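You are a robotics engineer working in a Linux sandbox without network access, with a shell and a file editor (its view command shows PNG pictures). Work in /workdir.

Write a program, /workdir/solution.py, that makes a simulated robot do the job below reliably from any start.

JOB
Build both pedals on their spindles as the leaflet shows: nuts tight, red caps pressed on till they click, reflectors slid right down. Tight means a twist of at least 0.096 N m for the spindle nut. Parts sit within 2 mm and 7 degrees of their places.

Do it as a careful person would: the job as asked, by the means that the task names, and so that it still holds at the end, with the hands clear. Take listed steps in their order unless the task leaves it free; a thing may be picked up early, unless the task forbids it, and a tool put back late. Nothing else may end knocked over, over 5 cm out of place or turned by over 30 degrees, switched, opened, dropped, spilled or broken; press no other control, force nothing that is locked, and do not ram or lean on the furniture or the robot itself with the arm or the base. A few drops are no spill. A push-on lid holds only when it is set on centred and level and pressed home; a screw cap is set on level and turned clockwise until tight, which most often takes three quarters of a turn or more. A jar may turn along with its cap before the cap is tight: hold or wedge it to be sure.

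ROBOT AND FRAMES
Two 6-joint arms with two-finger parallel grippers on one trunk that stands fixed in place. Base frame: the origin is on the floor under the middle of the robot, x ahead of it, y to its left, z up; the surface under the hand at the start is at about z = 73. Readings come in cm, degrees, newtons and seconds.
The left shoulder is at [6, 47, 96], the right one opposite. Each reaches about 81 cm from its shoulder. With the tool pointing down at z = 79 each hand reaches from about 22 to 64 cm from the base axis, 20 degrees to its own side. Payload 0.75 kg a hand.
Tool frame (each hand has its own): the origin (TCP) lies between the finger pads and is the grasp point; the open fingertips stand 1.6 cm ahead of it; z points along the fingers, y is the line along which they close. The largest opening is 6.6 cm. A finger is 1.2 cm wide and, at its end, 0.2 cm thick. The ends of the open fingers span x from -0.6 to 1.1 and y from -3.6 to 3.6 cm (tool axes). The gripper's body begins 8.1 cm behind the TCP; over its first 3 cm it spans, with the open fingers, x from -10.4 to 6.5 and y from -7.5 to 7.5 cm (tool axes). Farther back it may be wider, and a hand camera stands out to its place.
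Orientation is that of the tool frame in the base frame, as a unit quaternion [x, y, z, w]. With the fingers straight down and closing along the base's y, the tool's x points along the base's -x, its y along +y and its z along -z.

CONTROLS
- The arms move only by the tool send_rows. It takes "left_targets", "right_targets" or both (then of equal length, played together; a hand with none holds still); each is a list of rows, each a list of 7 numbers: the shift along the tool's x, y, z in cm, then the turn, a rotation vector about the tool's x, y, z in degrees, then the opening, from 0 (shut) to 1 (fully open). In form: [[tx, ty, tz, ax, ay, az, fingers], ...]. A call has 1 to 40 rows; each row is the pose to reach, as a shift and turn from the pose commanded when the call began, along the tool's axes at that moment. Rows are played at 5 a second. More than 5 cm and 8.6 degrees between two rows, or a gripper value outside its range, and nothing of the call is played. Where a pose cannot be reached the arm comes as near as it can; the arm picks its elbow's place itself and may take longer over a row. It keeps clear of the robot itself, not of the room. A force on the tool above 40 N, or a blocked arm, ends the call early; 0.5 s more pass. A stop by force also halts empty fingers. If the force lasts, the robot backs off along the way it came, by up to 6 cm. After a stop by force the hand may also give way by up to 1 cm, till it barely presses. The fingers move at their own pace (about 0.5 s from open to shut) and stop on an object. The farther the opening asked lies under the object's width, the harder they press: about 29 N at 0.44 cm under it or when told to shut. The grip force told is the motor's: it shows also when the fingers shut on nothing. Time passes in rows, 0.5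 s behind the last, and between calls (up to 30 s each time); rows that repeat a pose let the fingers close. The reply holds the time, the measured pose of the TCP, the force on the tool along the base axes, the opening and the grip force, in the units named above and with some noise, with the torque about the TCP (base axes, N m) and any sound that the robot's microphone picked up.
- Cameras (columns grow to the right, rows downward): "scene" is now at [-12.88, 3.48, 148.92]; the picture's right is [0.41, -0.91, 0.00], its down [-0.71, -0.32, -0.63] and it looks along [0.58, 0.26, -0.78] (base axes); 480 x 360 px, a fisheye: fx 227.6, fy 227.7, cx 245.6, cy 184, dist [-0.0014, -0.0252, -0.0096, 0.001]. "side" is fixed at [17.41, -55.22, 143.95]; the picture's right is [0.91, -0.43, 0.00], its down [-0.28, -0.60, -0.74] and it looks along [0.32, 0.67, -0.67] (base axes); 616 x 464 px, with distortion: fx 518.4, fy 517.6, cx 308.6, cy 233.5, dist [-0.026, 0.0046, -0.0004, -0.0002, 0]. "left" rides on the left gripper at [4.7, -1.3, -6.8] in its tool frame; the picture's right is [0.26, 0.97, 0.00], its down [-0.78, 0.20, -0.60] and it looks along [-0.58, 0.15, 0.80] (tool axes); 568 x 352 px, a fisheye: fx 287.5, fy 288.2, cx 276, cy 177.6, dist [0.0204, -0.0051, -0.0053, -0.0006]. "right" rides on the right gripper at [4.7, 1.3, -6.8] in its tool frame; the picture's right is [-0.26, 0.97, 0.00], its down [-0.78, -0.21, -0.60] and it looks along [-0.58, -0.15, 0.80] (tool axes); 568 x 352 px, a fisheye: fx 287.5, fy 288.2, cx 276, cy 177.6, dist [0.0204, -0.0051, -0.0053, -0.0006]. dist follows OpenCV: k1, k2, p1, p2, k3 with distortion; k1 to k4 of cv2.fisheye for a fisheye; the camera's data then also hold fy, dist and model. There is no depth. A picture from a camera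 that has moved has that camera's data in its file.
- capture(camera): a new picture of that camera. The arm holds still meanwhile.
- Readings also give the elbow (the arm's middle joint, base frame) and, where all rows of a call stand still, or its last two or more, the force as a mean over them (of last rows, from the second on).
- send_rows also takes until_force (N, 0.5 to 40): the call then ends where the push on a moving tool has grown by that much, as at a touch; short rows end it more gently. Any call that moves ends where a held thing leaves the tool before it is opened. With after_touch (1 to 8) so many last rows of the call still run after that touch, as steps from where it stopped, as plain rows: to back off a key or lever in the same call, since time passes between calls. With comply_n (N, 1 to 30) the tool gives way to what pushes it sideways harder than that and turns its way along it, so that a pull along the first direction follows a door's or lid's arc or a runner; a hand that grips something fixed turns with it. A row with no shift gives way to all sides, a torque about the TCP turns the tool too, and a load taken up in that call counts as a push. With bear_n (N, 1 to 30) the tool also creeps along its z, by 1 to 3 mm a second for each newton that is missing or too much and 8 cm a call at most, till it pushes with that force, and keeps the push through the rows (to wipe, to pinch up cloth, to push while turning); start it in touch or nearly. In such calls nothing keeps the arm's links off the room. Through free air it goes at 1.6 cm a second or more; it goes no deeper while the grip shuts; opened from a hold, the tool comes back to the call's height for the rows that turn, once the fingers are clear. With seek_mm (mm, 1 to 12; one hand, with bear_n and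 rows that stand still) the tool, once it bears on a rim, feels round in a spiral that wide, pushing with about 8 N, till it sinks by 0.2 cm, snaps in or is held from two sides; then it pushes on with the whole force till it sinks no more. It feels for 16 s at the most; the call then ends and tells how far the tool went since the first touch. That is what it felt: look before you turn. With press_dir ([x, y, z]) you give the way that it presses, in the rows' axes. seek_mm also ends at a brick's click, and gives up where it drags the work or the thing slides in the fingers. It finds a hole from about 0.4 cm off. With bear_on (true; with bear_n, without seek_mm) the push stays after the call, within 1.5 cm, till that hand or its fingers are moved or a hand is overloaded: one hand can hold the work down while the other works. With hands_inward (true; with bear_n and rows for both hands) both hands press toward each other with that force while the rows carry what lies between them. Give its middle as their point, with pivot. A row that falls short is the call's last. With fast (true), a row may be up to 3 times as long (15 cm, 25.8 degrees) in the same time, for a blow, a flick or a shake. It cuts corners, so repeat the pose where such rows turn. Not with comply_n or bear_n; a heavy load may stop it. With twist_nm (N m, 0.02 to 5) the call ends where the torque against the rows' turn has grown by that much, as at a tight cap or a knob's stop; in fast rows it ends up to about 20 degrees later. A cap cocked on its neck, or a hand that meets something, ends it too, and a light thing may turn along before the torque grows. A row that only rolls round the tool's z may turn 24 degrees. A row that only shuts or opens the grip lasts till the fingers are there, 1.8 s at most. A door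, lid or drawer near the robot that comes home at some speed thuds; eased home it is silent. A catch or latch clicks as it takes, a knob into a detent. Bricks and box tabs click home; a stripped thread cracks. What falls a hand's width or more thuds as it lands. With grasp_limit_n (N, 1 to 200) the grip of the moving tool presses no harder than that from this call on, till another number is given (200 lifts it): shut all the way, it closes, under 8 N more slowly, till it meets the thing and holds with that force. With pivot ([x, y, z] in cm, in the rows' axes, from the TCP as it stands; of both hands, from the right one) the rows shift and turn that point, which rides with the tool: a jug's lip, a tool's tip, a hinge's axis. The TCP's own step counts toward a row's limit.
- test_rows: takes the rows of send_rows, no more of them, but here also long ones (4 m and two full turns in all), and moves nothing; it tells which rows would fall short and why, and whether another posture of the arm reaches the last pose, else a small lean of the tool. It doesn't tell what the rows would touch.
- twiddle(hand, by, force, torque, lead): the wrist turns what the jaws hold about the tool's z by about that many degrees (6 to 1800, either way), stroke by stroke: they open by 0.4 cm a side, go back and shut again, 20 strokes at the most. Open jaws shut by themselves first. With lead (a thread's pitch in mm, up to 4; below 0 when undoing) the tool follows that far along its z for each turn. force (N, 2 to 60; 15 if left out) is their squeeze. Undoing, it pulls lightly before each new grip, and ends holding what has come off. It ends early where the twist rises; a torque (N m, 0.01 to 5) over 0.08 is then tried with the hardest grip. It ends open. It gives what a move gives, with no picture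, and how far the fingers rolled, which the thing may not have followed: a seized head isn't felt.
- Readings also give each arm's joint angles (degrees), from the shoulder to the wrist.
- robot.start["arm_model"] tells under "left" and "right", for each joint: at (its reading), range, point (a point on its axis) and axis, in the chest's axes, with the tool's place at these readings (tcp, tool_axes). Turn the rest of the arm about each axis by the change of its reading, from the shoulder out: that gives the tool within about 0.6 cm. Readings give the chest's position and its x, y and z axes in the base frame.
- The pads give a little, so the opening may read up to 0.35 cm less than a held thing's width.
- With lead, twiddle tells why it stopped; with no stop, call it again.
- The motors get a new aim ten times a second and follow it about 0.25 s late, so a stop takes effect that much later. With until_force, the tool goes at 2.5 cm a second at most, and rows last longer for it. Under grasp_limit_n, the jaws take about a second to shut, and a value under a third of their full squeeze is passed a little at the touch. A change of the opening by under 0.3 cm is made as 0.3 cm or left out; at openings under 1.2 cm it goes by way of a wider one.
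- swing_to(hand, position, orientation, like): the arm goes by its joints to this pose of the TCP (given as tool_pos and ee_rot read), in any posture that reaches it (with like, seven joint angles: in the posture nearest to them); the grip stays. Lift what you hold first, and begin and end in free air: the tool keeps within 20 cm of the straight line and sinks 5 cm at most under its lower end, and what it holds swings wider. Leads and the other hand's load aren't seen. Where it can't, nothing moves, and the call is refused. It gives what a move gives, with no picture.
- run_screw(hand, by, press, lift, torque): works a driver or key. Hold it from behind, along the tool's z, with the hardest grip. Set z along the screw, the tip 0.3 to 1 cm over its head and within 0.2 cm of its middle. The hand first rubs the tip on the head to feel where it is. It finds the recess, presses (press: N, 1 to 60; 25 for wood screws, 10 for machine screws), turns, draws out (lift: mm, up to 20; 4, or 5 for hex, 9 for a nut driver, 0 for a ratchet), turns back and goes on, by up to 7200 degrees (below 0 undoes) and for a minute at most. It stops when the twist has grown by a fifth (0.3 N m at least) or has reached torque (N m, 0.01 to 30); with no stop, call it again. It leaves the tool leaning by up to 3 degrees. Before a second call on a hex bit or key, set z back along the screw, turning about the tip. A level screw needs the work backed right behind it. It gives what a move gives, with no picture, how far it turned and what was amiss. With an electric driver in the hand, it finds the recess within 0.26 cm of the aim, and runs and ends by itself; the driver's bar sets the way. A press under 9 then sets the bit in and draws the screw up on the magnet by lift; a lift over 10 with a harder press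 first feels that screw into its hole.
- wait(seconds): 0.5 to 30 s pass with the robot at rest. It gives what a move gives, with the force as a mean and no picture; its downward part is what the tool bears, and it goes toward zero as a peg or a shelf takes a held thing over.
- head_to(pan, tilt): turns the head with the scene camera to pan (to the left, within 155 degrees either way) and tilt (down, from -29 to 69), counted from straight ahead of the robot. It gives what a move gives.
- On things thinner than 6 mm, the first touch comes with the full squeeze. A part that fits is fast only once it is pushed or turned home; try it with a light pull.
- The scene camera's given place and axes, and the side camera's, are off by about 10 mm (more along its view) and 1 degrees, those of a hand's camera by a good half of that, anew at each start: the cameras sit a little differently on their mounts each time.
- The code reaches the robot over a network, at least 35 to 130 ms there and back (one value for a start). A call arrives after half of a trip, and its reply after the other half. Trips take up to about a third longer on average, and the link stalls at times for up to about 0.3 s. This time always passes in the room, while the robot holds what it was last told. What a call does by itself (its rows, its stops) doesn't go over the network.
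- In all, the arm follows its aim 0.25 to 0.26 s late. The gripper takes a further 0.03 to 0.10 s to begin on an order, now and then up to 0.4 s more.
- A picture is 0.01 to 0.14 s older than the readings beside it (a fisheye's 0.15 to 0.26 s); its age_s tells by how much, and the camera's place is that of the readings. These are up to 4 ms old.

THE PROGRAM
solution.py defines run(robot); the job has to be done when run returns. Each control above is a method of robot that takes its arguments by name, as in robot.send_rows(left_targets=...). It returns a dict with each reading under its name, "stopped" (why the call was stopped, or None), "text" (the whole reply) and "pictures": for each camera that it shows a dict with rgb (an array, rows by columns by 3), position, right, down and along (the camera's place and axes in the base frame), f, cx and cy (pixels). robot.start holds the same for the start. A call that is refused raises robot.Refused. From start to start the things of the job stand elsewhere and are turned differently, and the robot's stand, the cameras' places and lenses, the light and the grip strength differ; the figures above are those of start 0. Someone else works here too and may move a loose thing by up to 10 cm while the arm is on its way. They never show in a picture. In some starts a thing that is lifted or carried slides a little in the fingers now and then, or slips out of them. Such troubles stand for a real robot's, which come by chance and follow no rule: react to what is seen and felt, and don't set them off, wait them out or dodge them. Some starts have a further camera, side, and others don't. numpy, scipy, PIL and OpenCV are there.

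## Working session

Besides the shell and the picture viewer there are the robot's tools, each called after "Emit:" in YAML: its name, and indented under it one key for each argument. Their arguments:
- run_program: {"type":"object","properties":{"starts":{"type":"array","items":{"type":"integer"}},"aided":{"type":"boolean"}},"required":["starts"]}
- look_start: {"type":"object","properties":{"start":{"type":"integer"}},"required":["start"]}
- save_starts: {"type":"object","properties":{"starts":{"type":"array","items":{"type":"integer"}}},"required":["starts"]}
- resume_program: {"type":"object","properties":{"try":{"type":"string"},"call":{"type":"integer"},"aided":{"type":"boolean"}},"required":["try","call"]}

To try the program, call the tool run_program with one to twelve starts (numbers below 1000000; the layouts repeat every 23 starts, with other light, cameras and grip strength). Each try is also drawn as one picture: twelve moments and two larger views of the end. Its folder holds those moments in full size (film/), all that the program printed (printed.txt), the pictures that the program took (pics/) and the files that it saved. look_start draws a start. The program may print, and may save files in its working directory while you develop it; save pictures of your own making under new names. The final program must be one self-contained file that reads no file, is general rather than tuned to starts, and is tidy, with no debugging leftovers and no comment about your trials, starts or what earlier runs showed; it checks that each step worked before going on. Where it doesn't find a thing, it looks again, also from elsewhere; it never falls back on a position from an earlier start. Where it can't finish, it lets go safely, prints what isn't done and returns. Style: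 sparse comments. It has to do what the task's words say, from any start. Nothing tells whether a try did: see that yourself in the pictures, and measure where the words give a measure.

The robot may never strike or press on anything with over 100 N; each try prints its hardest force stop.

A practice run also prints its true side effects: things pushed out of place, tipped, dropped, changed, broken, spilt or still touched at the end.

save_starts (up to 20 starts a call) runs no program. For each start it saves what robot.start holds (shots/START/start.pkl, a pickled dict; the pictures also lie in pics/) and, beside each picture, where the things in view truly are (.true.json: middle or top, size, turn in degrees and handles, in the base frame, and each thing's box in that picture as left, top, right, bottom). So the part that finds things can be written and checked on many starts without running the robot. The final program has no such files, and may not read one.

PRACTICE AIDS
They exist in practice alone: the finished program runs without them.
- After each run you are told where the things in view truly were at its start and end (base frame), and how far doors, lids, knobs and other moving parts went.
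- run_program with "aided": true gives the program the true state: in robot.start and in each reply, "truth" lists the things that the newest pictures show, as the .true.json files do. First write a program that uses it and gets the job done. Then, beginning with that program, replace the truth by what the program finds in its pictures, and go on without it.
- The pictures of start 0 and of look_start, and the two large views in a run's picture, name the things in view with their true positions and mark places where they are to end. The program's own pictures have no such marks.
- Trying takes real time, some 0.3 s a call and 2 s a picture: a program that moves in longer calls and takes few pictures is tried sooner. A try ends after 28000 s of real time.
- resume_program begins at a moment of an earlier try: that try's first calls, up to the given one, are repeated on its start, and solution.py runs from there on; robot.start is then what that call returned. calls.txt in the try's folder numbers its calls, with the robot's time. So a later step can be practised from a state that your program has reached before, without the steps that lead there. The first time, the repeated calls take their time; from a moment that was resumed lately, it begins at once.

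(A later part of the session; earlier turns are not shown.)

```bash
cd /workdir; cat src/a_geom.py src/b_view.py src/c_shapes.py
```

```text
"""Builds a pair of pedals on their spindles: bodies, bearings, nuts, caps, reflectors.

The spindles stand too far out for a hand that points straight down, so both arms draw the
holder nearer first and push it back at the end. The arms' readings are too coarse for the fits:
each picture is matched against models of the parts, and one filter keeps the parts' poses
together with the errors of the arms and cameras.

Lengths are in cm, angles in degrees, poses 4x4 matrices in the base frame.
"""
import contextlib
import functools
import itertools

import cv2
import numpy as np
from scipy import linalg, ndimage
from scipy.spatial.transform import Rotation

DEG = np.pi / 180
EX, EY, EZ = np.eye(3)
TABLE = 73.0


class Failed(Exception):
    """A step could not be done."""


class Stopped(Failed):
    """The robot ended a move early."""


def rx(a):
    c, s = np.cos(a * DEG), np.sin(a * DEG)
    return np.array([[1, 0, 0], [0, c, -s], [0, s, c]])


def ry(a):
    c, s = np.cos(a * DEG), np.sin(a * DEG)
    return np.array([[c, 0, s], [0, 1, 0], [-s, 0, c]])


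def rz(a):
    c, s = np.cos(a * DEG), np.sin(a * DEG)
    return np.array([[c, -s, 0], [s, c, 0], [0, 0, 1]])


def rot(vector):
    return cv2.Rodrigues(np.asarray(vector, float) * DEG)[0]


def rotvec(R):
    sine = np.array([R[2, 1] - R[1, 2], R[0, 2] - R[2, 0], R[1, 0] - R[0, 1]]) / 2
    cosine, size = (R[0, 0] + R[1, 1] + R[2, 2] - 1) / 2, np.sqrt(sine @ sine) + 1e-15
    if cosine < -0.99:
        return Rotation.from_matrix(R).as_rotvec() / DEG
    return sine * (np.arctan2(size, cosine) / size / DEG)


def pose(p=(0, 0, 0), R=None):
    M = np.eye(4)
    M[:3, 3] = p
    if R is not None:
        M[:3, :3] = R
    return M


def inv(M):
    return pose(-M[:3, :3].T @ M[:3, 3], M[:3, :3].T)


def up(M, height):
    return pose((0, 0, height)) @ M


def apply(M, points):
    return np.asarray(points, float) @ M[:3, :3].T + M[:3, 3]


def step(x):
    """The pose for a shift x[:3] and a rotation vector x[3:]."""
    return pose(x[:3], rot(x[3:]))


def unstep(M):
    return np.concatenate([M[:3, 3], rotvec(M[:3, :3])])


def carried(M):
    """Maps a small step of a frame to the step of another that rides on it at M."""
    A, (x, y, z) = np.zeros((6, 6)), M[:3, 3]
    A[:3, :3] = A[3:, 3:] = M[:3, :3].T
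    A[:3, 3:] = M[:3, :3].T @ [[0, z, -y], [-z, 0, x], [y, -x, 0]] * DEG
    return A


def norm(v):
    return np.sqrt(np.einsum("...i,...i", v, v))


def unit(v):
    return v / np.maximum(norm(v), 1e-12)[..., None]


def wrap(a, period=360):
    return (a + period / 2) % period - period / 2


def heading(v):
    return np.arctan2(v[1], v[0]) / DEG


def angle(a, b):
    return np.arccos(min(max(unit(a) @ unit(b), -1), 1)) / DEG


def swing(a, b):
    """The shortest rotation that takes direction a to direction b."""
    axis = np.cross(a, b)
    if norm(axis) < 1e-9:
        axis = np.cross(a, EY if abs(a[1]) < 0.9 else EX)
    return rot(unit(axis) * angle(a, b))


def aim(azimuth, tilt, flip):
    """Tool axes with level jaws, tilted from straight down; flip puts the camera on top."""
    return rz(azimuth) @ ry(180 - tilt) @ rz(180 if flip else 0)


GAMMA = 2.2


class View:
    """One picture, with the lens model and the camera's pose."""

    def __init__(self, picture, camera=None):
        self.rgb, self.camera = picture["rgb"].astype(np.float32), camera
        self.f = np.array([picture["f"], picture.get("fy", picture["f"])])
        self.c = np.array([picture["cx"], picture["cy"]])
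        self.k = np.asarray(picture.get("dist", np.zeros(4)))[:4]
        self.size = np.array(self.rgb.shape[1::-1])
        axes = np.array([picture["right"], picture["down"], picture["along"]]).T
        self.told = pose(picture["position"], Rotation.from_matrix(axes).as_matrix())
        self.pose = self.on_board = self.told
        self.light = (self.rgb / 255) ** GAMMA
        self.tone = tone(cv2.GaussianBlur(self.rgb, (0, 0), 0.8))
        self.hidden, self.tint, self.support = np.zeros(self.rgb.shape[:2], bool), np.zeros(3), {}

    def _bend(self, t):
        t2 = t * t
        return 1 + t2 * (self.k[0] + t2 * (self.k[1] + t2 * (self.k[2] + t2 * self.k[3])))

    def pixels(self, X):
        r = np.maximum(np.hypot(X[..., 0], X[..., 1]), 1e-9)
        t = np.arctan2(r, X[..., 2])
        return X[..., :2] * (t * self._bend(np.minimum(t, 1.3)) / r)[..., None] * self.f + self.c

    def rays(self, uv):
        x = (np.asarray(uv, float) - self.c) / self.f
        bent = np.maximum(norm(x), 1e-9)
        t = bent
        for _ in range(4):
            t = bent / self._bend(np.minimum(t, 1.3))
        return np.concatenate([x * (np.sin(t) / bent)[..., None], np.cos(t)[..., None]], -1)

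    def project(self, points):
        return self.pixels(apply(inv(self.pose), points))

    def at_height(self, uv, z):
        d = self.rays(uv) @ self.pose[:3, :3].T
        return self.pose[:3, 3] + d * ((z - self.pose[2, 3]) / np.minimum(d[..., 2], -1e-3))[..., None]

    def shows(self, uv, margin=4):
        inside = np.all((uv >= margin) & (uv <= self.size - 1 - margin), -1)
        inside &= norm((uv - self.c) / self.f) < 1.04
        ij = np.clip(np.round(uv), 0, self.size - 1).astype(int)
        return inside & ~self.hidden[ij[..., 1], ij[..., 0]]

    def normals(self, X, tangent):
        """Pixels of edge points, the edge's normal there, and the pixels per cm along it."""
        uv = self.pixels(X)
        along = (self.pixels(X + 0.01 * tangent) - uv) / 0.01
        return uv, unit(along)[:, ::-1] * [-1, 1], norm(along)

    def slopes(self, X, normal):
        """How far an edge moves along its normal for each cm that its point moves."""
        uv = self.pixels(X)
        return np.stack([np.sum((self.pixels(X + 0.001 * e) - uv) * normal, 1) for e in np.eye(3)], 1) / 0.001

    def profiles(self, image, uv, normal, offsets):
        line = uv[:, None] + offsets[..., None] * normal[:, None]
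        side = normal[:, None, ::-1] * [1, -1]
        taps = [(line + s * side).astype(np.float32) for s in (-1.3, 0, 1.3)]
        return sum(cv2.remap(image, t, None, cv2.INTER_LINEAR, borderMode=cv2.BORDER_REPLICATE) for t in taps) / 3

    def edges(self, uv, normal, change, span):
        """Searches along each normal for the expected change of tone: offsets, and which were found."""
        offsets = np.arange(-span - 2, span + 3, dtype=float)
        size = norm(change)
        level = np.einsum("nkc,nc->nk", self.profiles(self.tone, uv, normal, offsets[None]), unit(change))
        rise = (level[:, 4:] - level[:, :-4]) / size[:, None]
        offsets = offsets[2:-2]
        peak = np.zeros(rise.shape, bool)
        peak[:, 1:-1] = (rise[:, 1:-1] >= rise[:, :-2]) & (rise[:, 1:-1] > rise[:, 2:])
        peak &= self.shows(uv[:, None] + offsets[:, None] * normal[:, None], 2)
        score = np.where(peak, np.minimum(rise, 0.6 + 0.1 * rise) * (1 - 0.5 * (offsets / span) ** 2), 0)
        best = score.argmax(1)
        found = score.max(1) > 0.14
        at = offsets[best]
        taps = np.arange(-2.5, 2.6, 0.5)
        for _ in range(3):
            rgb = self.profiles(self.light, uv, normal, at[:, None] + taps)
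            rise = np.einsum("nkc,nc->nk", np.diff(rgb, axis=1), unit(rgb[:, -2:].sum(1) - rgb[:, :2].sum(1)))
            weight = np.maximum(rise, 0) * np.hanning(len(taps) + 3)[2:-2] + 1e-9
            at = at + np.clip(1.5 * (weight @ (taps[1:] - 0.25)) / weight.sum(1), -1, 1)
        return at, found & (np.abs(at - offsets[best]) < 2.2)

    def blue_band(self, uv, normal, half, span):
        """Searches along each normal for the middle of a blue band: offsets, and which were found."""
        def blueness(offsets):
            return np.clip(self.profiles(self.tone, uv, normal, offsets) @ [-1 / 1.5, -1, 0], 0, 0.35)

        offsets, taps = np.arange(-span, span + 0.1, 0.5), np.linspace(-1, 1, 15) * (half + 2)
        level = ndimage.gaussian_filter1d(blueness(offsets[None]), half, 1)
        at = offsets[np.argmax(level * (1 - 0.5 * (offsets / span) ** 2), 1)]
        for _ in range(4):
            level = blueness(at[:, None] + taps)
            weight = np.maximum(level - 0.4 * level.max(1)[:, None], 0) + 1e-9
            at = at + weight @ taps / weight.sum(1)
        return at, (level[:, 7] > 0.1) & (np.abs(at) < span + 1)


def tone(rgb):
    """Two colour ratios and the brightness, on a log scale: light and shade change them little."""
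    r, g, b = np.moveaxis(np.log(np.asarray(rgb, np.float32) + 14), -1, 0)
    return np.stack([1.5 * (r - g), g - b, 0.5 * g], -1)


def robust(residual, scale):
    return 1 / (1 + (residual / scale) ** 2) ** 2


COLOURS = {
    "table": (178, 175, 152), "wood": (222, 175, 112), "green": (104, 123, 101), "paper": (238, 230, 212),
    "peg": (135, 95, 52), "black": (46, 41, 35), "steel": (140, 133, 122), "blue": (72, 92, 150),
    "brass": (190, 138, 42), "red": (165, 42, 32), "amber": (205, 100, 16), "slate": (48, 52, 40),
    "rim": (130, 95, 50), "shine": (115, 108, 98), "bore": (90, 62, 28), "none": (0, 0, 0),
}
STUFF = {name: i for i, name in enumerate(COLOURS)}
TONES = tone(list(COLOURS.values()))
GLARING = tone(list({**COLOURS, "brass": (252, 248, 225)}.values()))


class Shape:
    """A box or an upright cylinder. Its ends may look different, also in rings: (radius, stuff)."""

    def __init__(self, centre, half, is_round, stuff, top=None, rings=(), lines=None):
        self.centre, self.half, self.round = np.array(centre, float), np.array(half, float), is_round
        self.stuff, self.top, self.rings = STUFF[stuff], STUFF[top or stuff], rings
        self.traced, self.lines = self.top != STUFF["none"], lines or [r for r, _ in rings]

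    def outline(self):
        """Points on the edges in units of the half sizes, their tangents and their spacing."""
        parts = []
        if self.round:
            for r, z in itertools.product([1] + [r / self.half[0] for r in self.lines], (1, -1)):
                n = int(12 + 50 * r * self.half[0])
                a = np.arange(n) * 2 * np.pi / n
                parts.append(np.c_[r * np.cos(a), r * np.sin(a), np.full(n, z), -np.sin(a), np.cos(a), 0 * a,
                                   np.full(n, 2 * np.pi * r * self.half[0] / n)])
            return np.vstack(parts)
        for axis, s1, s2 in itertools.product(range(3), (-1, 1), (-1, 1)):
            n = int(min(2 * self.half[axis] / 0.12, 12 + 2 * self.half[axis] / 0.5)) + 1
            row = np.zeros((n, 7))
            row[:, axis] = (np.arange(n) + 0.5) / n * 2 - 1
            row[:, (axis + 1) % 3], row[:, (axis + 2) % 3] = s1, s2
            row[:, 3 + axis], row[:, 6] = 1, 2 * self.half[axis] / n
            parts.append(row)
        return np.vstack(parts)

    def flanks(self, eye):
        """The two lines along which a cylinder's side is seen edge-on."""
        d = eye[:2] - self.centre[:2]
        if not self.round or norm(d) <= self.half[0] * 1.05:
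            return np.zeros((0, 7))
        n = int(2 * self.half[2] / 0.12) + 1
        a = np.repeat(heading(d) * DEG + np.arccos(self.half[0] / norm(d)) * np.array([-1, 1]), n)
        z = np.tile((np.arange(n) + 0.5) / n * 2 - 1, 2)
        return np.c_[np.cos(a), np.sin(a), z, 0 * a, 0 * a, 1 + 0 * a, 0 * a + 2 * self.half[2] / n]

    def hit(self, eye, rays):
        """Distance along each ray to this shape (inf for a miss) and the stuff met there."""
        o = eye - self.centre
        t1, t2 = (-self.half - o)[:, None] / rays, (self.half - o)[:, None] / rays
        near, far = np.minimum(t1, t2), np.maximum(t1, t2)
        if self.round:
            a = rays[0] ** 2 + rays[1] ** 2
            b = (o[:2] @ rays[:2]) / a
            root = b * b - (o[:2] @ o[:2] - self.half[0] ** 2) / a
            width = np.where(root > 0, np.sqrt(np.abs(root)), -np.inf)
            near[:2], far[:2] = -b - width, -b + width
        t = near.max(0)
        stuff = np.full(len(t), self.stuff)
        if abs(o[2]) > self.half[2]:
            on_top = near[2] == t
            stuff[on_top] = self.top
            for r, name in self.rings:
                stuff[on_top & (np.hypot(*(o[:2, None] + near[2] * rays[:2])) < r)] = STUFF[name]
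        return np.where((t < far.min(0)) & (t > 0), t, np.inf), stuff


def box(xs, ys, zs, stuff, **looks):
    spans = np.array([xs, ys, zs], float)
    return Shape(spans.mean(1), np.abs(spans[:, 1] - spans[:, 0]) / 2, False, stuff, **looks)


def cylinder(x, y, radius, zs, stuff, **looks):
    return Shape((x, y, np.mean(zs)), (radius, radius, (zs[1] - zs[0]) / 2), True, stuff, **looks)


class Model:
    def __init__(self, shapes):
        self.shapes = shapes
        self.outlines = [s.outline() if s.traced else np.zeros((0, 7)) for s in shapes]
        self.centres = np.array([s.centre for s in shapes])
        self.halves = np.array([s.half for s in shapes])
        self.rounds = np.array([s.round for s in shapes])
        self.low, self.high = (self.centres - self.halves).min(0), (self.centres + self.halves).max(0)
        self.middle, self.radius = (self.low + self.high) / 2, norm(self.high - self.low) / 2
        self.end_for_end = pose(2 * self.middle, rx(180))
        points = np.vstack([s.centre + s.half * s.outline()[:, :3] for s in shapes])
        self.points = points[np.unique(np.round(points / 0.45), axis=0, return_index=True)[1]]

    def edge_points(self, eye):
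        rows = [np.vstack([o, s.flanks(eye)]) if s.traced else o for s, o in zip(self.shapes, self.outlines)]
        owner = np.repeat(np.arange(len(rows)), [len(r) for r in rows])
        rows = np.vstack(rows)
        return self.centres[owner] + rows[:, :3] * self.halves[owner], rows[:, 3:6], rows[:, 6]

    def distance(self, points):
        q = np.abs(points[:, None] - self.centres)
        q[:, self.rounds, :2] = norm(q[:, self.rounds, :2])[..., None] * [1, 0] - [0, 9]
        q -= self.halves
        return np.min(norm(np.maximum(q, 0)) + np.minimum(q.max(-1), 0), 1)


class Thing:
    """Something with a pose, given in the frame of the thing or arm that it rides on."""

    def __init__(self, kind, state, parent=None):
        self.kind, self.model, self.state, self.parent = kind, MODELS.get(kind), state, parent
        self.slot = None

    @property
    def pose(self):
        return self.parent.pose @ self.state if self.parent else self.state

    @property
    def at(self):
        return self.pose[:3, 3]

    @property
    def axis(self):
        return self.pose[:3, 2]

    @property
    def middle(self):
        return apply(self.pose, self.model.middle)

    def correct(self, state, change):
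        self.state = state @ step(change)

    def slopes(self):
        return np.eye(6)


def cast(things, eye, rays):
    """Distance to the first thing on each ray, its stuff and its index; the table lies behind all."""
    depth, stuff, which = np.full(len(rays), 300.0), np.zeros(len(rays), int), np.full(len(rays), -1)
    for i, thing in enumerate(things):
        M, model = thing.pose, thing.model
        o, d = (eye - M[:3, 3]) @ M[:3, :3], M[:3, :3].T @ rays.T + 1e-12
        to = model.centres - o
        close = (to @ d) ** 2 > (np.sum(to * to, 1) - np.sum(model.halves ** 2, 1))[:, None]
        for k in np.flatnonzero(close.any(1)):
            rows = np.flatnonzero(close[k])
            t, s = model.shapes[k].hit(o, d[:, rows])
            first = t < depth[rows]
            rows = rows[first]
            depth[rows], stuff[rows], which[rows] = t[first], s[first], i
    return depth, stuff, which


class Match:
    """The edge points of a thing that part two stuffs in a view, and where the view shows them."""

    def __init__(self, view, thing, things):
        self.view, self.thing = view, thing
        eye, M = view.pose[:3, 3], inv(view.pose) @ thing.pose
        points, tangents, spacing = thing.model.edge_points(apply(inv(thing.pose), eye))
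        X = apply(M, points)
        uv, normal, scale = view.normals(X, tangents @ M[:3, :3].T)
        gap = 1.5 + min(thing.model.radius, 10) / 2.5
        count = np.floor(np.cumsum(np.minimum(spacing * scale / gap, 1)))
        keep = np.flatnonzero((np.diff(count, prepend=0) > 0) & view.shows(uv) & (scale * norm(X) > 60))
        probes = uv[keep] + np.array([-2.2, -0.15, 0.15, 2.2])[:, None, None] * normal[keep]
        depth, stuff, _ = cast(things, eye, view.rays(probes.reshape(-1, 2)) @ view.pose[:3, :3].T)
        depth, stuff, far = depth.reshape(4, -1), stuff.reshape(4, -1), norm(X[keep])
        if thing.kind == "bearing":
            good = np.all(stuff[1:3] == STUFF["blue"], 0) & view.shows(probes).all(0)
        else:
            good = (stuff[0] == stuff[1]) & (stuff[1] != stuff[2]) & (stuff[2] == stuff[3])
            good &= np.all((stuff != STUFF["none"]) & (stuff != STUFF["shine"]), 0)
        good &= np.abs(depth[1:3].min(0) - far) < 0.1 + 0.012 * far
        self.points, self.tangents = points[keep[good]], tangents[keep[good]]
        self.slack = 1 + 0.022 * view.f[0] / far[good]
        looks = (TONES, GLARING) if thing.kind == "nut" else (TONES,)
        self.changes = [(tones[stuff[2]] - tones[stuff[1]])[good] for tones in looks]

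    def search(self, span):
        """Finds how far each edge lies off, and how that changes with the thing's pose."""
        M = inv(self.view.pose) @ self.thing.pose
        X = apply(M, self.points)
        uv, normal, _ = self.view.normals(X, self.tangents @ M[:3, :3].T)
        if self.thing.kind == "bearing":
            offset, self.found = self.view.blue_band(uv, normal, 0.125 * self.view.f[0] / norm(X).mean(), span)
        else:
            offset, self.found = max((self.view.edges(uv, normal, change, span) for change in self.changes),
                                     key=lambda edges: edges[1].sum())
        g = self.view.slopes(X[self.found], normal[self.found]) @ M[:3, :3]
        self.misses, self.slopes = offset[self.found], np.c_[g, np.cross(self.points[self.found], g) * DEG]

    def support(self):
        return np.sum(np.abs(self.misses) < self.slack[self.found]) / len(self.points)


def solve(J, misses, weights, cover, offset, span):
    """Robust least squares: the new offset from the prior's middle, and the information gained."""
    x = offset
    for scale in np.geomspace(2 * span, max(1.2, span / 3), 5):
        weighted = J.T * (weights * robust(misses - J @ (x - offset), scale) / max(0.7, span / 6) ** 2)
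        information = weighted @ J
        x = np.linalg.solve(np.eye(len(x)) + cover @ information, cover @ (weighted @ misses + information @ offset))
    return x, information
```

```bash
cd /workdir; cat src/d_fingers.py src/e_parts.py src/f_arm.py src/g_filter.py; ps aux | grep e6 | head
```

```text
# Outline of the +y finger with shut jaws, in tool axes: back of the finger, its tip and its far edge.
FINGER_EDGES = np.array([[[0.824, 0.243, 1.543], [1.565, 1.892, -2.2]],
                         [[0.63, 0.0, 1.6], [-0.02, 0.0, 1.6]],
                         [[-0.234, 0.01, 1.4], [-2.226, 0.569, -4.014]]])
FINGER_INWARD = np.array([[0.1, -0.3, -0.5], [0, 0.1, -0.5], [0.3, 0.3, 0]])
FINGER_LUMPS = [np.array(lump) for lump in (
    [[0.83, 0, 1.6], [0.83, 0.22, 1.6], [-0.17, 0, 1.6], [-0.17, 0.22, 1.6], [1.83, 0.5, -3.6], [1.83, 2.5, -3.6],
     [-3.2, 0.85, -6.7], [-3.2, 3.0, -6.7]],
    [[x, y, z] for x, z in ((1.8, -3.5), (2.45, -4.3), (2.5, -5.0), (1.8, -6.6), (-3.2, -6.6)) for y in (0.6, 3.1)])]
FINGERTIP = np.array([0.33, 0, 1.6])


def finger_mask(view, mount, width):
    mask = np.zeros(view.hidden.shape, np.uint8)
    share = np.linspace(0, 1, 7)[:, None, None, None]
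    for side, lump in itertools.product((1, -1), FINGER_LUMPS):
        corners = apply(inv(mount), (lump + [0, width / 2, 0]) * [1, side, 1])
        uv = view.pixels(corners[:, None] * share + corners[None] * (1 - share)).reshape(-1, 2)
        cv2.fillConvexPoly(mask, cv2.convexHull(np.round(uv).astype(np.int32)), 1)
    return cv2.dilate(mask, np.ones((5, 5), np.uint8)) > 0


def finger_edges(view, mount, width):
    rows = []
    for side in (1, -1):
        for (a, b), inward, n in zip(FINGER_EDGES, FINGER_INWARD, (24, 6, 30)):
            if n == 24 or side * mount[1, 3] < width / 2 - 0.1:
                points = a + (b - a) * np.linspace(0.03, 1, n)[:, None] + [0, width / 2, 0]
                rows.append(np.stack([points, np.tile(unit(b - a), (n, 1)), np.tile(inward, (n, 1))], 1) * [1, side, 1])
    rows, M = np.vstack(rows), inv(mount)
    X = apply(M, rows[:, 0])
    uv, normal, _ = view.normals(X, rows[:, 1] @ M[:3, :3].T)
    inward = view.pixels(apply(M, rows[:, 0] + 0.1 * rows[:, 2])) - uv
    return X, uv, normal * np.sign(np.sum(inward * normal, 1))[:, None]


def fit_mount(shots, told):
    """The camera's true place on the tool, from the fingers' outlines in (view, width) pairs."""
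    def contrast(mount):
        _, uv, normal = finger_edges(shots[0][0], mount, shots[0][1])
        across = (uv[:, None] + normal[:, None] * np.array([[-4], [4]])).astype(np.float32)
        level = cv2.remap(light, across, None, cv2.INTER_LINEAR, borderMode=cv2.BORDER_REPLICATE)
        return np.minimum(level[:, 0] - level[:, 1], 0.5).sum()

    light = cv2.GaussianBlur(shots[0][0].tone[..., 2], (0, 0), 3)
    grid = itertools.product(np.arange(-1.4, 1.5, 0.2), np.arange(-1.2, 1.3, 0.2), np.arange(-2.1, 2.2, 0.3))
    mount = max((pose(shift) @ told for shift in grid), key=contrast)
    cover = np.diag(np.array([0.8, 0.8, 0.8, 0.6, 0.6, 0.6]) ** 2)
    for span in (14, 10, 8, 6, 4, 4, 3, 3):
        slopes, misses = [], []
        for view, width in shots:
            X, uv, normal = finger_edges(view, mount, width)
            offset, found = view.edges(uv, normal, np.tile([0, 0, -0.6], (len(uv), 1)), span)
            g = view.slopes(X[found], normal[found])
            slopes.append(-np.c_[g, np.cross(X[found], g) * DEG])
            misses.append(offset[found])
        misses = np.concatenate(misses)
        x, information = solve(np.vstack(slopes), misses, 0.12, cover, unstep(inv(told) @ mount), span)
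        mount = told @ step(x)
    return mount, np.linalg.inv(np.linalg.inv(cover) + information), np.mean(np.abs(misses) < 0.8)


# The board's frame lies on its top, under the middle of the holder; a part's frame lies in its foot.
BOARD = box((-17.5, 13.5), (-40, 40), (-1.2, 0), "rim", top="wood")
PLATE = box((-4.51, 4.51), (-10.48, 10.48), (0, 1.38), "slate", top="green")
SPINDLE_Y, TIP, SLOT_X = 6.2, 10.8, 3.9
SEAT = {"body": 2.6, "bearing": 9.2, "nut": 9.8, "cap": 9.0, "reflector": 3.25}
TWO_ENDED = ("bearing", "nut", "reflector")
STANDS = {"bearing": [(-3, 16.5, 0.8)], "reflector": [(-4, 24.5, 0), (-4, 30, 0)]}


def board_model():
    shapes = [BOARD, box((-16.97, -15.33), (-4.5, 4.5), (0, 0.02), "paper")]
    for s in (1, -1):
        shapes += [cylinder(7.55, s * 21.54, 0.57, (0, 2.04), "peg"), cylinder(-3, s * 16.5, 0.71, (0, 0.8), "peg")]
        shapes += [box((-5.31, -2.69), (s * y - 0.92, s * y + 0.92), (0, 1.4), "peg") for y in (24.5, 30)]
    return Model(shapes)


def holder_model():
    shapes = [PLATE]
    for s in (1, -1):
        shapes += [cylinder(0, s * SPINDLE_Y, 0.9, (1.38, SEAT["body"]), "steel"),
                   cylinder(0, s * SPINDLE_Y, 0.55, (SEAT["body"], 5), "none"),
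                   cylinder(0, s * SPINDLE_Y, 0.44, (5, 9.7), "none"),
                   cylinder(0, s * SPINDLE_Y, 0.37, (9.7, TIP), "steel")]
    return Model(shapes)


def body_model():
    shapes = [cylinder(0, 0, 1.25, (0, 6.45), "black"), cylinder(0, 0, 1.1, (6.45, 7), "black")]
    for s in (1, -1):
        shapes += [box((s, s * 3.23), (-0.78, 0.78), zs, "black") for zs in ((5.38, 6.1), (0.27, 1.1))]
        shapes += [box((s * 3.23, s * 3.6), (-1.1, 1.1), (0.27, 6.1), "black"),
                   box((s * 3.6, s * 4.36), (-1.1, 1.1), (0.27, 0.6), "black")]
        for t in (1, -1):
            shapes += [box((s * 3.6, s * 4.36), (t * 0.75, t * 1.1), (0.27, 6.1), "black"),
                       box((s * 4.2, s * 4.36), (t * 0.55, t * 0.75), (0.27, 6.1), "black"),
                       box((s * 3.5, s * 4.1), (t * 1.1, t * 1.24), (0.6, 5.8), "none")]
    return Model(shapes)


MODELS = {
    "board": board_model(),
    "surroundings": Model([box((x, 34), (-24, 24), (-1.2, z), "none") for x, z in ((15, 0.5), (19, 9), (24, 26))]
                          + [box((-45, 30), (s * 46, s * 60), (-1.2, 12), "none") for s in (1, -1)]),
    "hand": Model([box((-1, 1.4), (-2.8, 2.8), (-1, 1.6), "none"), box((-3, 2.5), (-5, 5), (-8, -1), "none"),
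                   box((-4, 4), (-8, 8), (-13, -7.5), "none"), box((-10.4, 6.5), (-3, 3), (-13, -7), "none"),
                   cylinder(0, 0, 4.5, (-24, -13), "none")]),
    "holder": holder_model(),
    "body": body_model(),
    # A bearing's steel mirrors all around it, so it is matched by the middle line of its seal.
    "bearing": Model([cylinder(0, 0, 0.95, (0, 0.6), "shine", rings=((0.83, "blue"), (0.58, "none")), lines=[0.687])]),
    "nut": Model([cylinder(0, 0, 0.88, (0, 0.85), "brass", rings=((0.44, "bore"),))]),
    "cap": Model([cylinder(0, 0, 1.3, (0, 2.02), "red"), cylinder(0, 0, 0.4, (2.02, 2.2), "red")]),
    "reflector": Model([box((-0.25, 0.25), (-0.67, 0.67), (0, 5.6), "amber")]),
}


UPPER_ARM, FOREARM, WRIST = np.array([5.955, 0, 30]), 30.0, 19.97
LOWEST, HIGHEST = np.array([-170, -95, 28, -170, 12, -174.5]), np.array([170, 69, 170, 170, 124, 174.5])
MARGIN = np.array([0, 2, 2, 2, 2, 2])
OVERREACH = np.array([[0, 5, 4, 4, 4, 0.4], [0, 0.9, 4, 4, 1.9, 0.4]])
OPENING = 6.6
# How far a command leads a joint that moves backward, and one that moves forward.
LEAD = np.array([[-0.18, -2.8, -0.6, -0.3, -0.4, -0.35], [0.18, -0.45, 0.1, 0.3, 0.2, 0.35]])
LEAD_LIMITS = LEAD - [0.1, 1.0, 0.4, 0.2, 0.3, 0.2], LEAD + [0.1, 0.8, 0.4, 0.2, 0.3, 0.2]
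STIFFNESS = np.array([1.0, 4.5, 4.2, 0.25, 1.0, 0.15])  # N m per degree
# Joint offsets, their share that grows with reach, the shoulder's place, and what is left at the tool.
ARM_SPREAD = np.r_[np.full(6, 2.0), 0.5, 0.5, 0.5, 0.3, 0.3, 0.3, np.full(3, 0.08), np.full(3, 0.2)]


class Arm:
    """One arm: kinematics, the error of its readings, and moves that allow for the joints' friction."""

    def __init__(self, robot, name):
        self.robot, self.name, self.side = robot, name, 1 if name == "left" else -1
        self.shoulder = np.round(np.add(robot.start["arm_model"][name]["point"][1], robot.start["chest position"]), 1)
        self.state, self.parent, self.slot = np.zeros(len(ARM_SPREAD)), None, None
        self.read(robot.start)
        self.lens = inv(self.fk(self.q)) @ View(robot.start["pictures"][name]).told
        self.camera, self.seen_at = Thing("camera", self.lens, self), self.q
        self.lead, self.command, self.opening = LEAD, self.q, self.width
        self.held, self.locked, self.clicked, self.tint = None, False, False, np.zeros(3)

    def read(self, reply):
        def marks(q):
            return np.r_[q / 6, self.fk(q)[:3, 3], self.links(q)[0]]

        q = np.delete(reply[self.name + "_joint angles"], 2)
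        slopes = np.array([marks(q + e) - marks(q) for e in 0.01 * np.eye(6)]).T / 0.01
        told = np.r_[q / 6, reply[self.name + "_tool_pos"], reply[self.name + "_elbow"]]
        self.q = q + np.linalg.lstsq(slopes, told - marks(q), rcond=None)[0]
        self.width, self.grip = reply[self.name + "_width"], reply[self.name + "_grip_force"]
        self.twist, self.pose = reply[self.name + "_moment"][2], self.tool(self.q)

    def links(self, q):
        turn = rz(-self.side * q[0])
        elbow = self.shoulder + turn @ ry(q[1]) @ UPPER_ARM
        forearm = turn @ ry(q[1] + q[2] - 90)
        return elbow, elbow + FOREARM * forearm[:, 0], forearm

    def fk(self, q):
        _, wrist, forearm = self.links(q)
        R = forearm @ rx(-self.side * q[3]) @ ry(q[4]) @ rx(-self.side * q[5]) @ ry(90)
        return pose(wrist + WRIST * R[:, 2], R)

    def ik(self, M, otherwise=None):
        w = M[:3, 3] - WRIST * M[:3, 2] - self.shoulder
        d, upper = norm(w), norm(UPPER_ARM)
        if not 10 < d < upper + FOREARM - 0.02:
            return otherwise
        rise = np.arcsin(w[2] / d)
        lean = 90 - (rise + np.arccos((upper ** 2 + d * d - FOREARM ** 2) / (2 * upper * d))) / DEG
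        drop = (np.arccos((FOREARM ** 2 + d * d - upper ** 2) / (2 * FOREARM * d)) - rise) / DEG
        W = (rz(heading(w)) @ ry(drop)).T @ M[:3, :3] @ ry(-90)
        q1 = lean - heading(UPPER_ARM[[2, 0]])
        return np.array([-self.side * heading(w), q1, drop + 90 - q1, -self.side * heading((-W[2, 0], W[1, 0])),
                         angle(W[:, 0], EX), -self.side * heading((W[0, 2], W[0, 1]))])

    def offsets(self, q, error):
        levers = np.sin((np.cumsum(q[[1, 2, 4]]) + [11, 0, 0]) * DEG)
        sag = np.cumsum(levers[::-1])[::-1] / [3, 2, 1] * error[6:9]
        return error[:6] + [0, sag[0], sag[1], 0, sag[2], 0]

    def tool(self, q, error=None):
        """Where the tool truly is at these readings."""
        error = self.state if error is None else error
        return pose(error[9:12]) @ self.fk(q + self.offsets(q, error)) @ step(error[12:])

    def joints(self, M, margin=1.0):
        """The readings at which the tool truly is at M, or None out of reach."""
        q = self.ik(pose(-self.state[9:12]) @ M @ step(-self.state[12:]))
        if q is not None:
            q = q - self.offsets(q - self.state[:6], self.state)
            if np.all(q >= LOWEST + margin * MARGIN) and np.all(q <= HIGHEST - margin * MARGIN):
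                return q

    def correct(self, state, change):
        self.state = state + change
        self.pose = self.tool(self.q)

    def slopes(self):
        here = inv(self.pose)
        return np.array([unstep(here @ self.tool(self.q, self.state + e))
                         for e in 1e-3 * np.eye(len(ARM_SPREAD))]).T / 1e-3

    def sync(self):
        """Makes the commanded pose known again; rows are relative, so their errors add up."""
        command = np.clip(self.q + self.lead.mean(0), LOWEST, HIGHEST)
        M = self.fk(command)
        with contextlib.suppress(self.robot.Refused):
            self.read(self.robot.swing_to(hand=self.name, position=M[:3, 3].tolist(), like=np.insert(command, 2, 0).tolist(),
                                          orientation=Rotation.from_matrix(M[:3, :3]).as_quat().tolist()))
            self.command = command

    def between(self, a, b, speed):
        """Joint commands from a to b in steps of at most this many cm and 1.7 times as many degrees."""
        marks = [self.fk(a + (b - a) * s) for s in np.linspace(0, 1, 9)]
        moves = np.array([unstep(inv(M) @ N) for M, N in zip(marks, marks[1:])])
        n = 8 * max(norm(moves[:, :3]).max() / speed, norm(moves[:, 3:]).max() / (1.7 * speed))
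        return [a + (b - a) * s for s in np.linspace(0, 1, int(n) + 2)[1:]]

    def leading(self, q, last):
        """The command that takes the joints from their last readings to q, and the way that each one moves."""
        way = np.sign(q - last) * (np.abs(q - last) > [0.02, 0.07, 0.1, 0.15, 0.1, 0.2])
        return q + self.lead.mean(0) + way * np.diff(self.lead, axis=0)[0] / 2, way

    def follow(self, path, speed=4.0, load=None):
        """Leads the joints through these readings. Without a load the move is free, and it teaches the friction."""
        commands = [self.command]
        for q, last in zip(path, [self.q] + list(path)):
            command, way = self.leading(q, last)
            commands += self.between(commands[-1], command + (0 if load is None else load), speed)
        play({self: commands[1:]})
        if load is None:
            change = np.clip(path[-1] - self.q, -0.4, 0.4) * [0.2, 0.35, 0.2, 0.1, 0.1, 0.1]
            self.lead = np.clip(self.lead + change * [way < 0, way > 0], *LEAD_LIMITS)

    def line(self, A, B):
        """Readings along the straight way between two tool poses, or None out of reach."""
        x = unstep(inv(A) @ B)
        shares = np.linspace(0, 1, int(max(norm(x[:3]) / 1.5, norm(x[3:]) / 4)) + 2)[1:]
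        path = [self.joints(A @ step(x * share), 0) for share in shares]
        return None if any(q is None for q in path) else path

    def slide(self, M, speed=1.5, load=None):
        path = self.line(self.pose, M)
        if not path:
            raise Failed("a place is out of reach")
        self.follow(path, speed, load)

    def rest(self, rows=1, **options):
        """Holds still, with each joint in the middle of its friction."""
        middle = self.q + self.lead.mean(0)
        play({self: self.between(self.command, middle, 4) + [middle] * (rows - 1)}, **options)

    def nudge(self, M, point, load=None):
        """A small move to M. Only three joints take up what a point on the tool is off sideways."""
        q = self.joints(M, 0)
        if q is None:
            raise Failed("a place is out of reach")
        q = np.where(np.abs(q - self.q) < [0, 0, 0.7, 1.0, 0, 1.0], self.q, q)
        here = apply(self.tool(q), point)
        slopes = np.array([apply(self.tool(q + e), point) - here for e in 0.01 * np.eye(6)]).T / 0.01
        free = np.array([1, 1, 0.05, 0.05, 1, 0.05])
        change = np.linalg.lstsq(np.vstack([slopes * free, 0.03 * np.eye(6)]),
                                 np.r_[apply(M, point) - here, np.zeros(6)], rcond=None)[0]
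        self.follow([q + free * change], 0.25, load)

    def settle(self, M, point, within=0.06, height=0.15, tries=8):
        """Brings a point on the tool to where M puts it, within this much sideways. Returns the miss."""
        for _ in range(tries):
            miss = apply(M, point) - apply(self.pose, point)
            level = abs(miss[2]) < height
            if level and norm(miss[:2]) < within and norm(rotvec(M[:3, :3] @ self.pose[:3, :3].T)) < 1.2:
                break
            self.nudge(up(M, -miss[2] * (1 if level else 0.15)), point)
        return norm(apply(M, point) - apply(self.pose, point))

    def strain(self, force, point, torque=(0, 0, 0)):
        """How far the commands must lead the joints to push with this force at this point."""
        here = self.pose
        moves = np.array([unstep(self.tool(self.q + e) @ inv(here)) for e in 0.01 * np.eye(6)]) / 0.01
        speeds = (moves[:, :3] / DEG + np.cross(moves[:, 3:], point)) / 100
        return (speeds @ force + moves[:, 3:] @ torque) / STIFFNESS

    def jaws(self, width, **options):
        self.opening = float(np.clip(width, 0, OPENING))
        for _ in range(3):
            self.rest(3, **options)
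            if abs(self.width - self.opening) < 0.35 or self.width > self.opening and self.grip > 5:
                break


def play(commands, **options):
    """Sends each arm's joint commands as rows, all at the same time."""
    arms = list(commands)
    robot = arms[0].robot
    for first in range(0, len(commands[arms[0]]), 40):
        parts = [np.clip(commands[arm][first:first + 40], LOWEST - OVERREACH[0], HIGHEST + OVERREACH[1]) for arm in arms]
        for arm, part in zip(arms, parts):
            start = inv(arm.fk(arm.command))
            options[arm.name + "_targets"] = [unstep(start @ arm.fk(q)).tolist() + [min(arm.opening / OPENING, 1)] for q in part]
        try:
            reply = robot.send_rows(**options)
        except robot.Refused as refusal:
            raise Failed(refusal)
        for arm, part in zip(arms, parts):
            arm.read(reply)
            arm.command = arm.q if reply["stopped"] else part[-1]
            arm.clicked |= "snap" in reply["text"]
        if reply["stopped"]:
            for arm in arms:
                arm.sync()
            raise Stopped(reply["stopped"])


class Filter:
    """One Kalman filter over the arms' errors, the cameras' mounts and the poses of all things."""

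    def __init__(self):
        self.nodes, self.cover = [], np.zeros((0, 0))

    def add(self, node, spread):
        node.slot = slice(len(self.cover), len(self.cover) + len(spread))
        self.nodes.append(node)
        self.cover = linalg.block_diag(self.cover, np.diag(np.square(spread)))
        return node

    def slopes(self, node):
        """How the node's pose changes, in its own axes, with the whole state."""
        J = np.zeros((6, len(self.cover)))
        if node:
            J[:, node.slot] = node.slopes()
        return J + carried(node.state) @ self.slopes(node.parent) if node and node.parent else J

    def replace(self, thing, rows):
        F = np.eye(len(self.cover))
        F[thing.slot] = rows
        self.cover = F @ self.cover @ F.T

    def hand_over(self, thing, parent):
        """The thing stays where it is, but rides on another parent from now on."""
        rows = self.slopes(thing)
        thing.state, thing.parent = inv(parent.pose) @ thing.pose if parent else thing.pose, parent
        self.replace(thing, rows - carried(thing.state) @ self.slopes(parent))

    def place(self, thing, parent, state, spread):
        """Forgets where the thing was and puts it at a new pose on this parent."""
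        thing.state, thing.parent = state, parent
        self.replace(thing, 0)
        self.loosen(thing, spread)

    def loosen(self, thing, spread, frame=None):
        """Adds doubt along and about the axes of a frame, by default the base's axes at the thing."""
        A = carried(inv(pose(thing.at) if frame is None else frame) @ thing.pose)
        self.cover[thing.slot, thing.slot] += A @ np.diag(np.square(spread)) @ A.T

    def fade(self, arm):
        """What was learnt about the error at the tool fades as the arm moves on."""
        keep, spread = np.ones(len(self.cover)), np.zeros(len(self.cover))
        keep[arm.slot][12:], spread[arm.slot] = 0.97 * np.exp(-norm(arm.q - arm.seen_at) / 60), ARM_SPREAD
        self.cover = self.cover * np.outer(keep, keep) + np.diag((1 - keep ** 2) * spread ** 2)
        arm.correct(arm.state * keep[arm.slot], 0)
        arm.seen_at = arm.q

    def move(self, states, x):
        for node, state in zip(self.nodes, states):
            node.correct(state, x[node.slot])

    def in_view(self, view, things):
        """For each thing, how its pose in the camera changes with the whole state."""
        camera = self.slopes(view.camera)
        return [self.slopes(thing) - carried(inv(view.pose) @ thing.pose) @ camera for thing in things]

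    def doubt(self, match, rows):
        """By how many pixels the edges of a match may be off."""
        match.search(2)
        points = match.points[::max(len(match.points) // 8, 1)]
        M = inv(match.view.pose) @ match.thing.pose
        steps = np.array([carried(pose(p))[:3] for p in points])
        spread = np.sqrt(np.einsum("nij,jk,nik->n", steps, rows @ self.cover @ rows.T, steps))
        return np.mean(spread / norm(apply(M, points))) * match.view.f[0] * 0.7

    def fit(self, view, things, scene, start=None):
        """Fits the state to the edges of these things. Returns the matches; only good ones count."""
        states = [node.state for node in self.nodes]
        x = np.zeros(len(self.cover)) if start is None else start
        matches, spans, moved = [], None, np.inf
        for turn in itertools.count():
            self.move(states, x) if x.any() else None
            view.pose = view.camera.pose
            if moved > 2.5:
                matches = [m for m in (Match(view, thing, scene) for thing in things) if len(m.points) >= 6]
                rows, moved = self.in_view(view, [m.thing for m in matches]), 0
            if not matches:
                x = 0 * x
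                break
            if spans is None:
                doubt = np.average([self.doubt(*pair) for pair in zip(matches, rows)],
                                   weights=[len(m.points) for m in matches])
                spans = [span for span in (45, 30, 20, 13, 8, 5) if span < 3.5 * doubt] + [4, 3, 3]
            last = turn == len(spans) - 1
            for m in matches:
                m.search(spans[turn])
            used = [(m, A) for m, A in zip(matches, rows) if not last or m.support() > GOOD]
            J = np.vstack([m.slopes @ A for m, A in used] + [np.zeros((0, len(x)))])
            misses = np.concatenate([m.misses for m, _ in used] + [[]])
            weights = np.concatenate([np.full(len(m.misses), min(1, (10 + 0.06 * len(m.points)) / len(m.points)))
                                      for m, _ in used] + [[]])
            before = x
            x, information = solve(J, misses, weights, self.cover, x, spans[turn])
            if last:
                self.cover = np.linalg.solve(np.eye(len(x)) + self.cover @ information, self.cover)
                self.cover = (self.cover + self.cover.T) / 2
                break
            moved += np.abs(J @ (x - before)).max(initial=0)
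        self.move(states, x)
        view.pose = view.camera.pose
        return matches


GOOD = 0.42


agent    12506  0.0  0.0   7696  3264 ?        S    17:25   0:00 timeout 500 python e6.py
agent    12578  0.0  0.0   4320  2636 ?        S    17:25   0:00 grep e6
```

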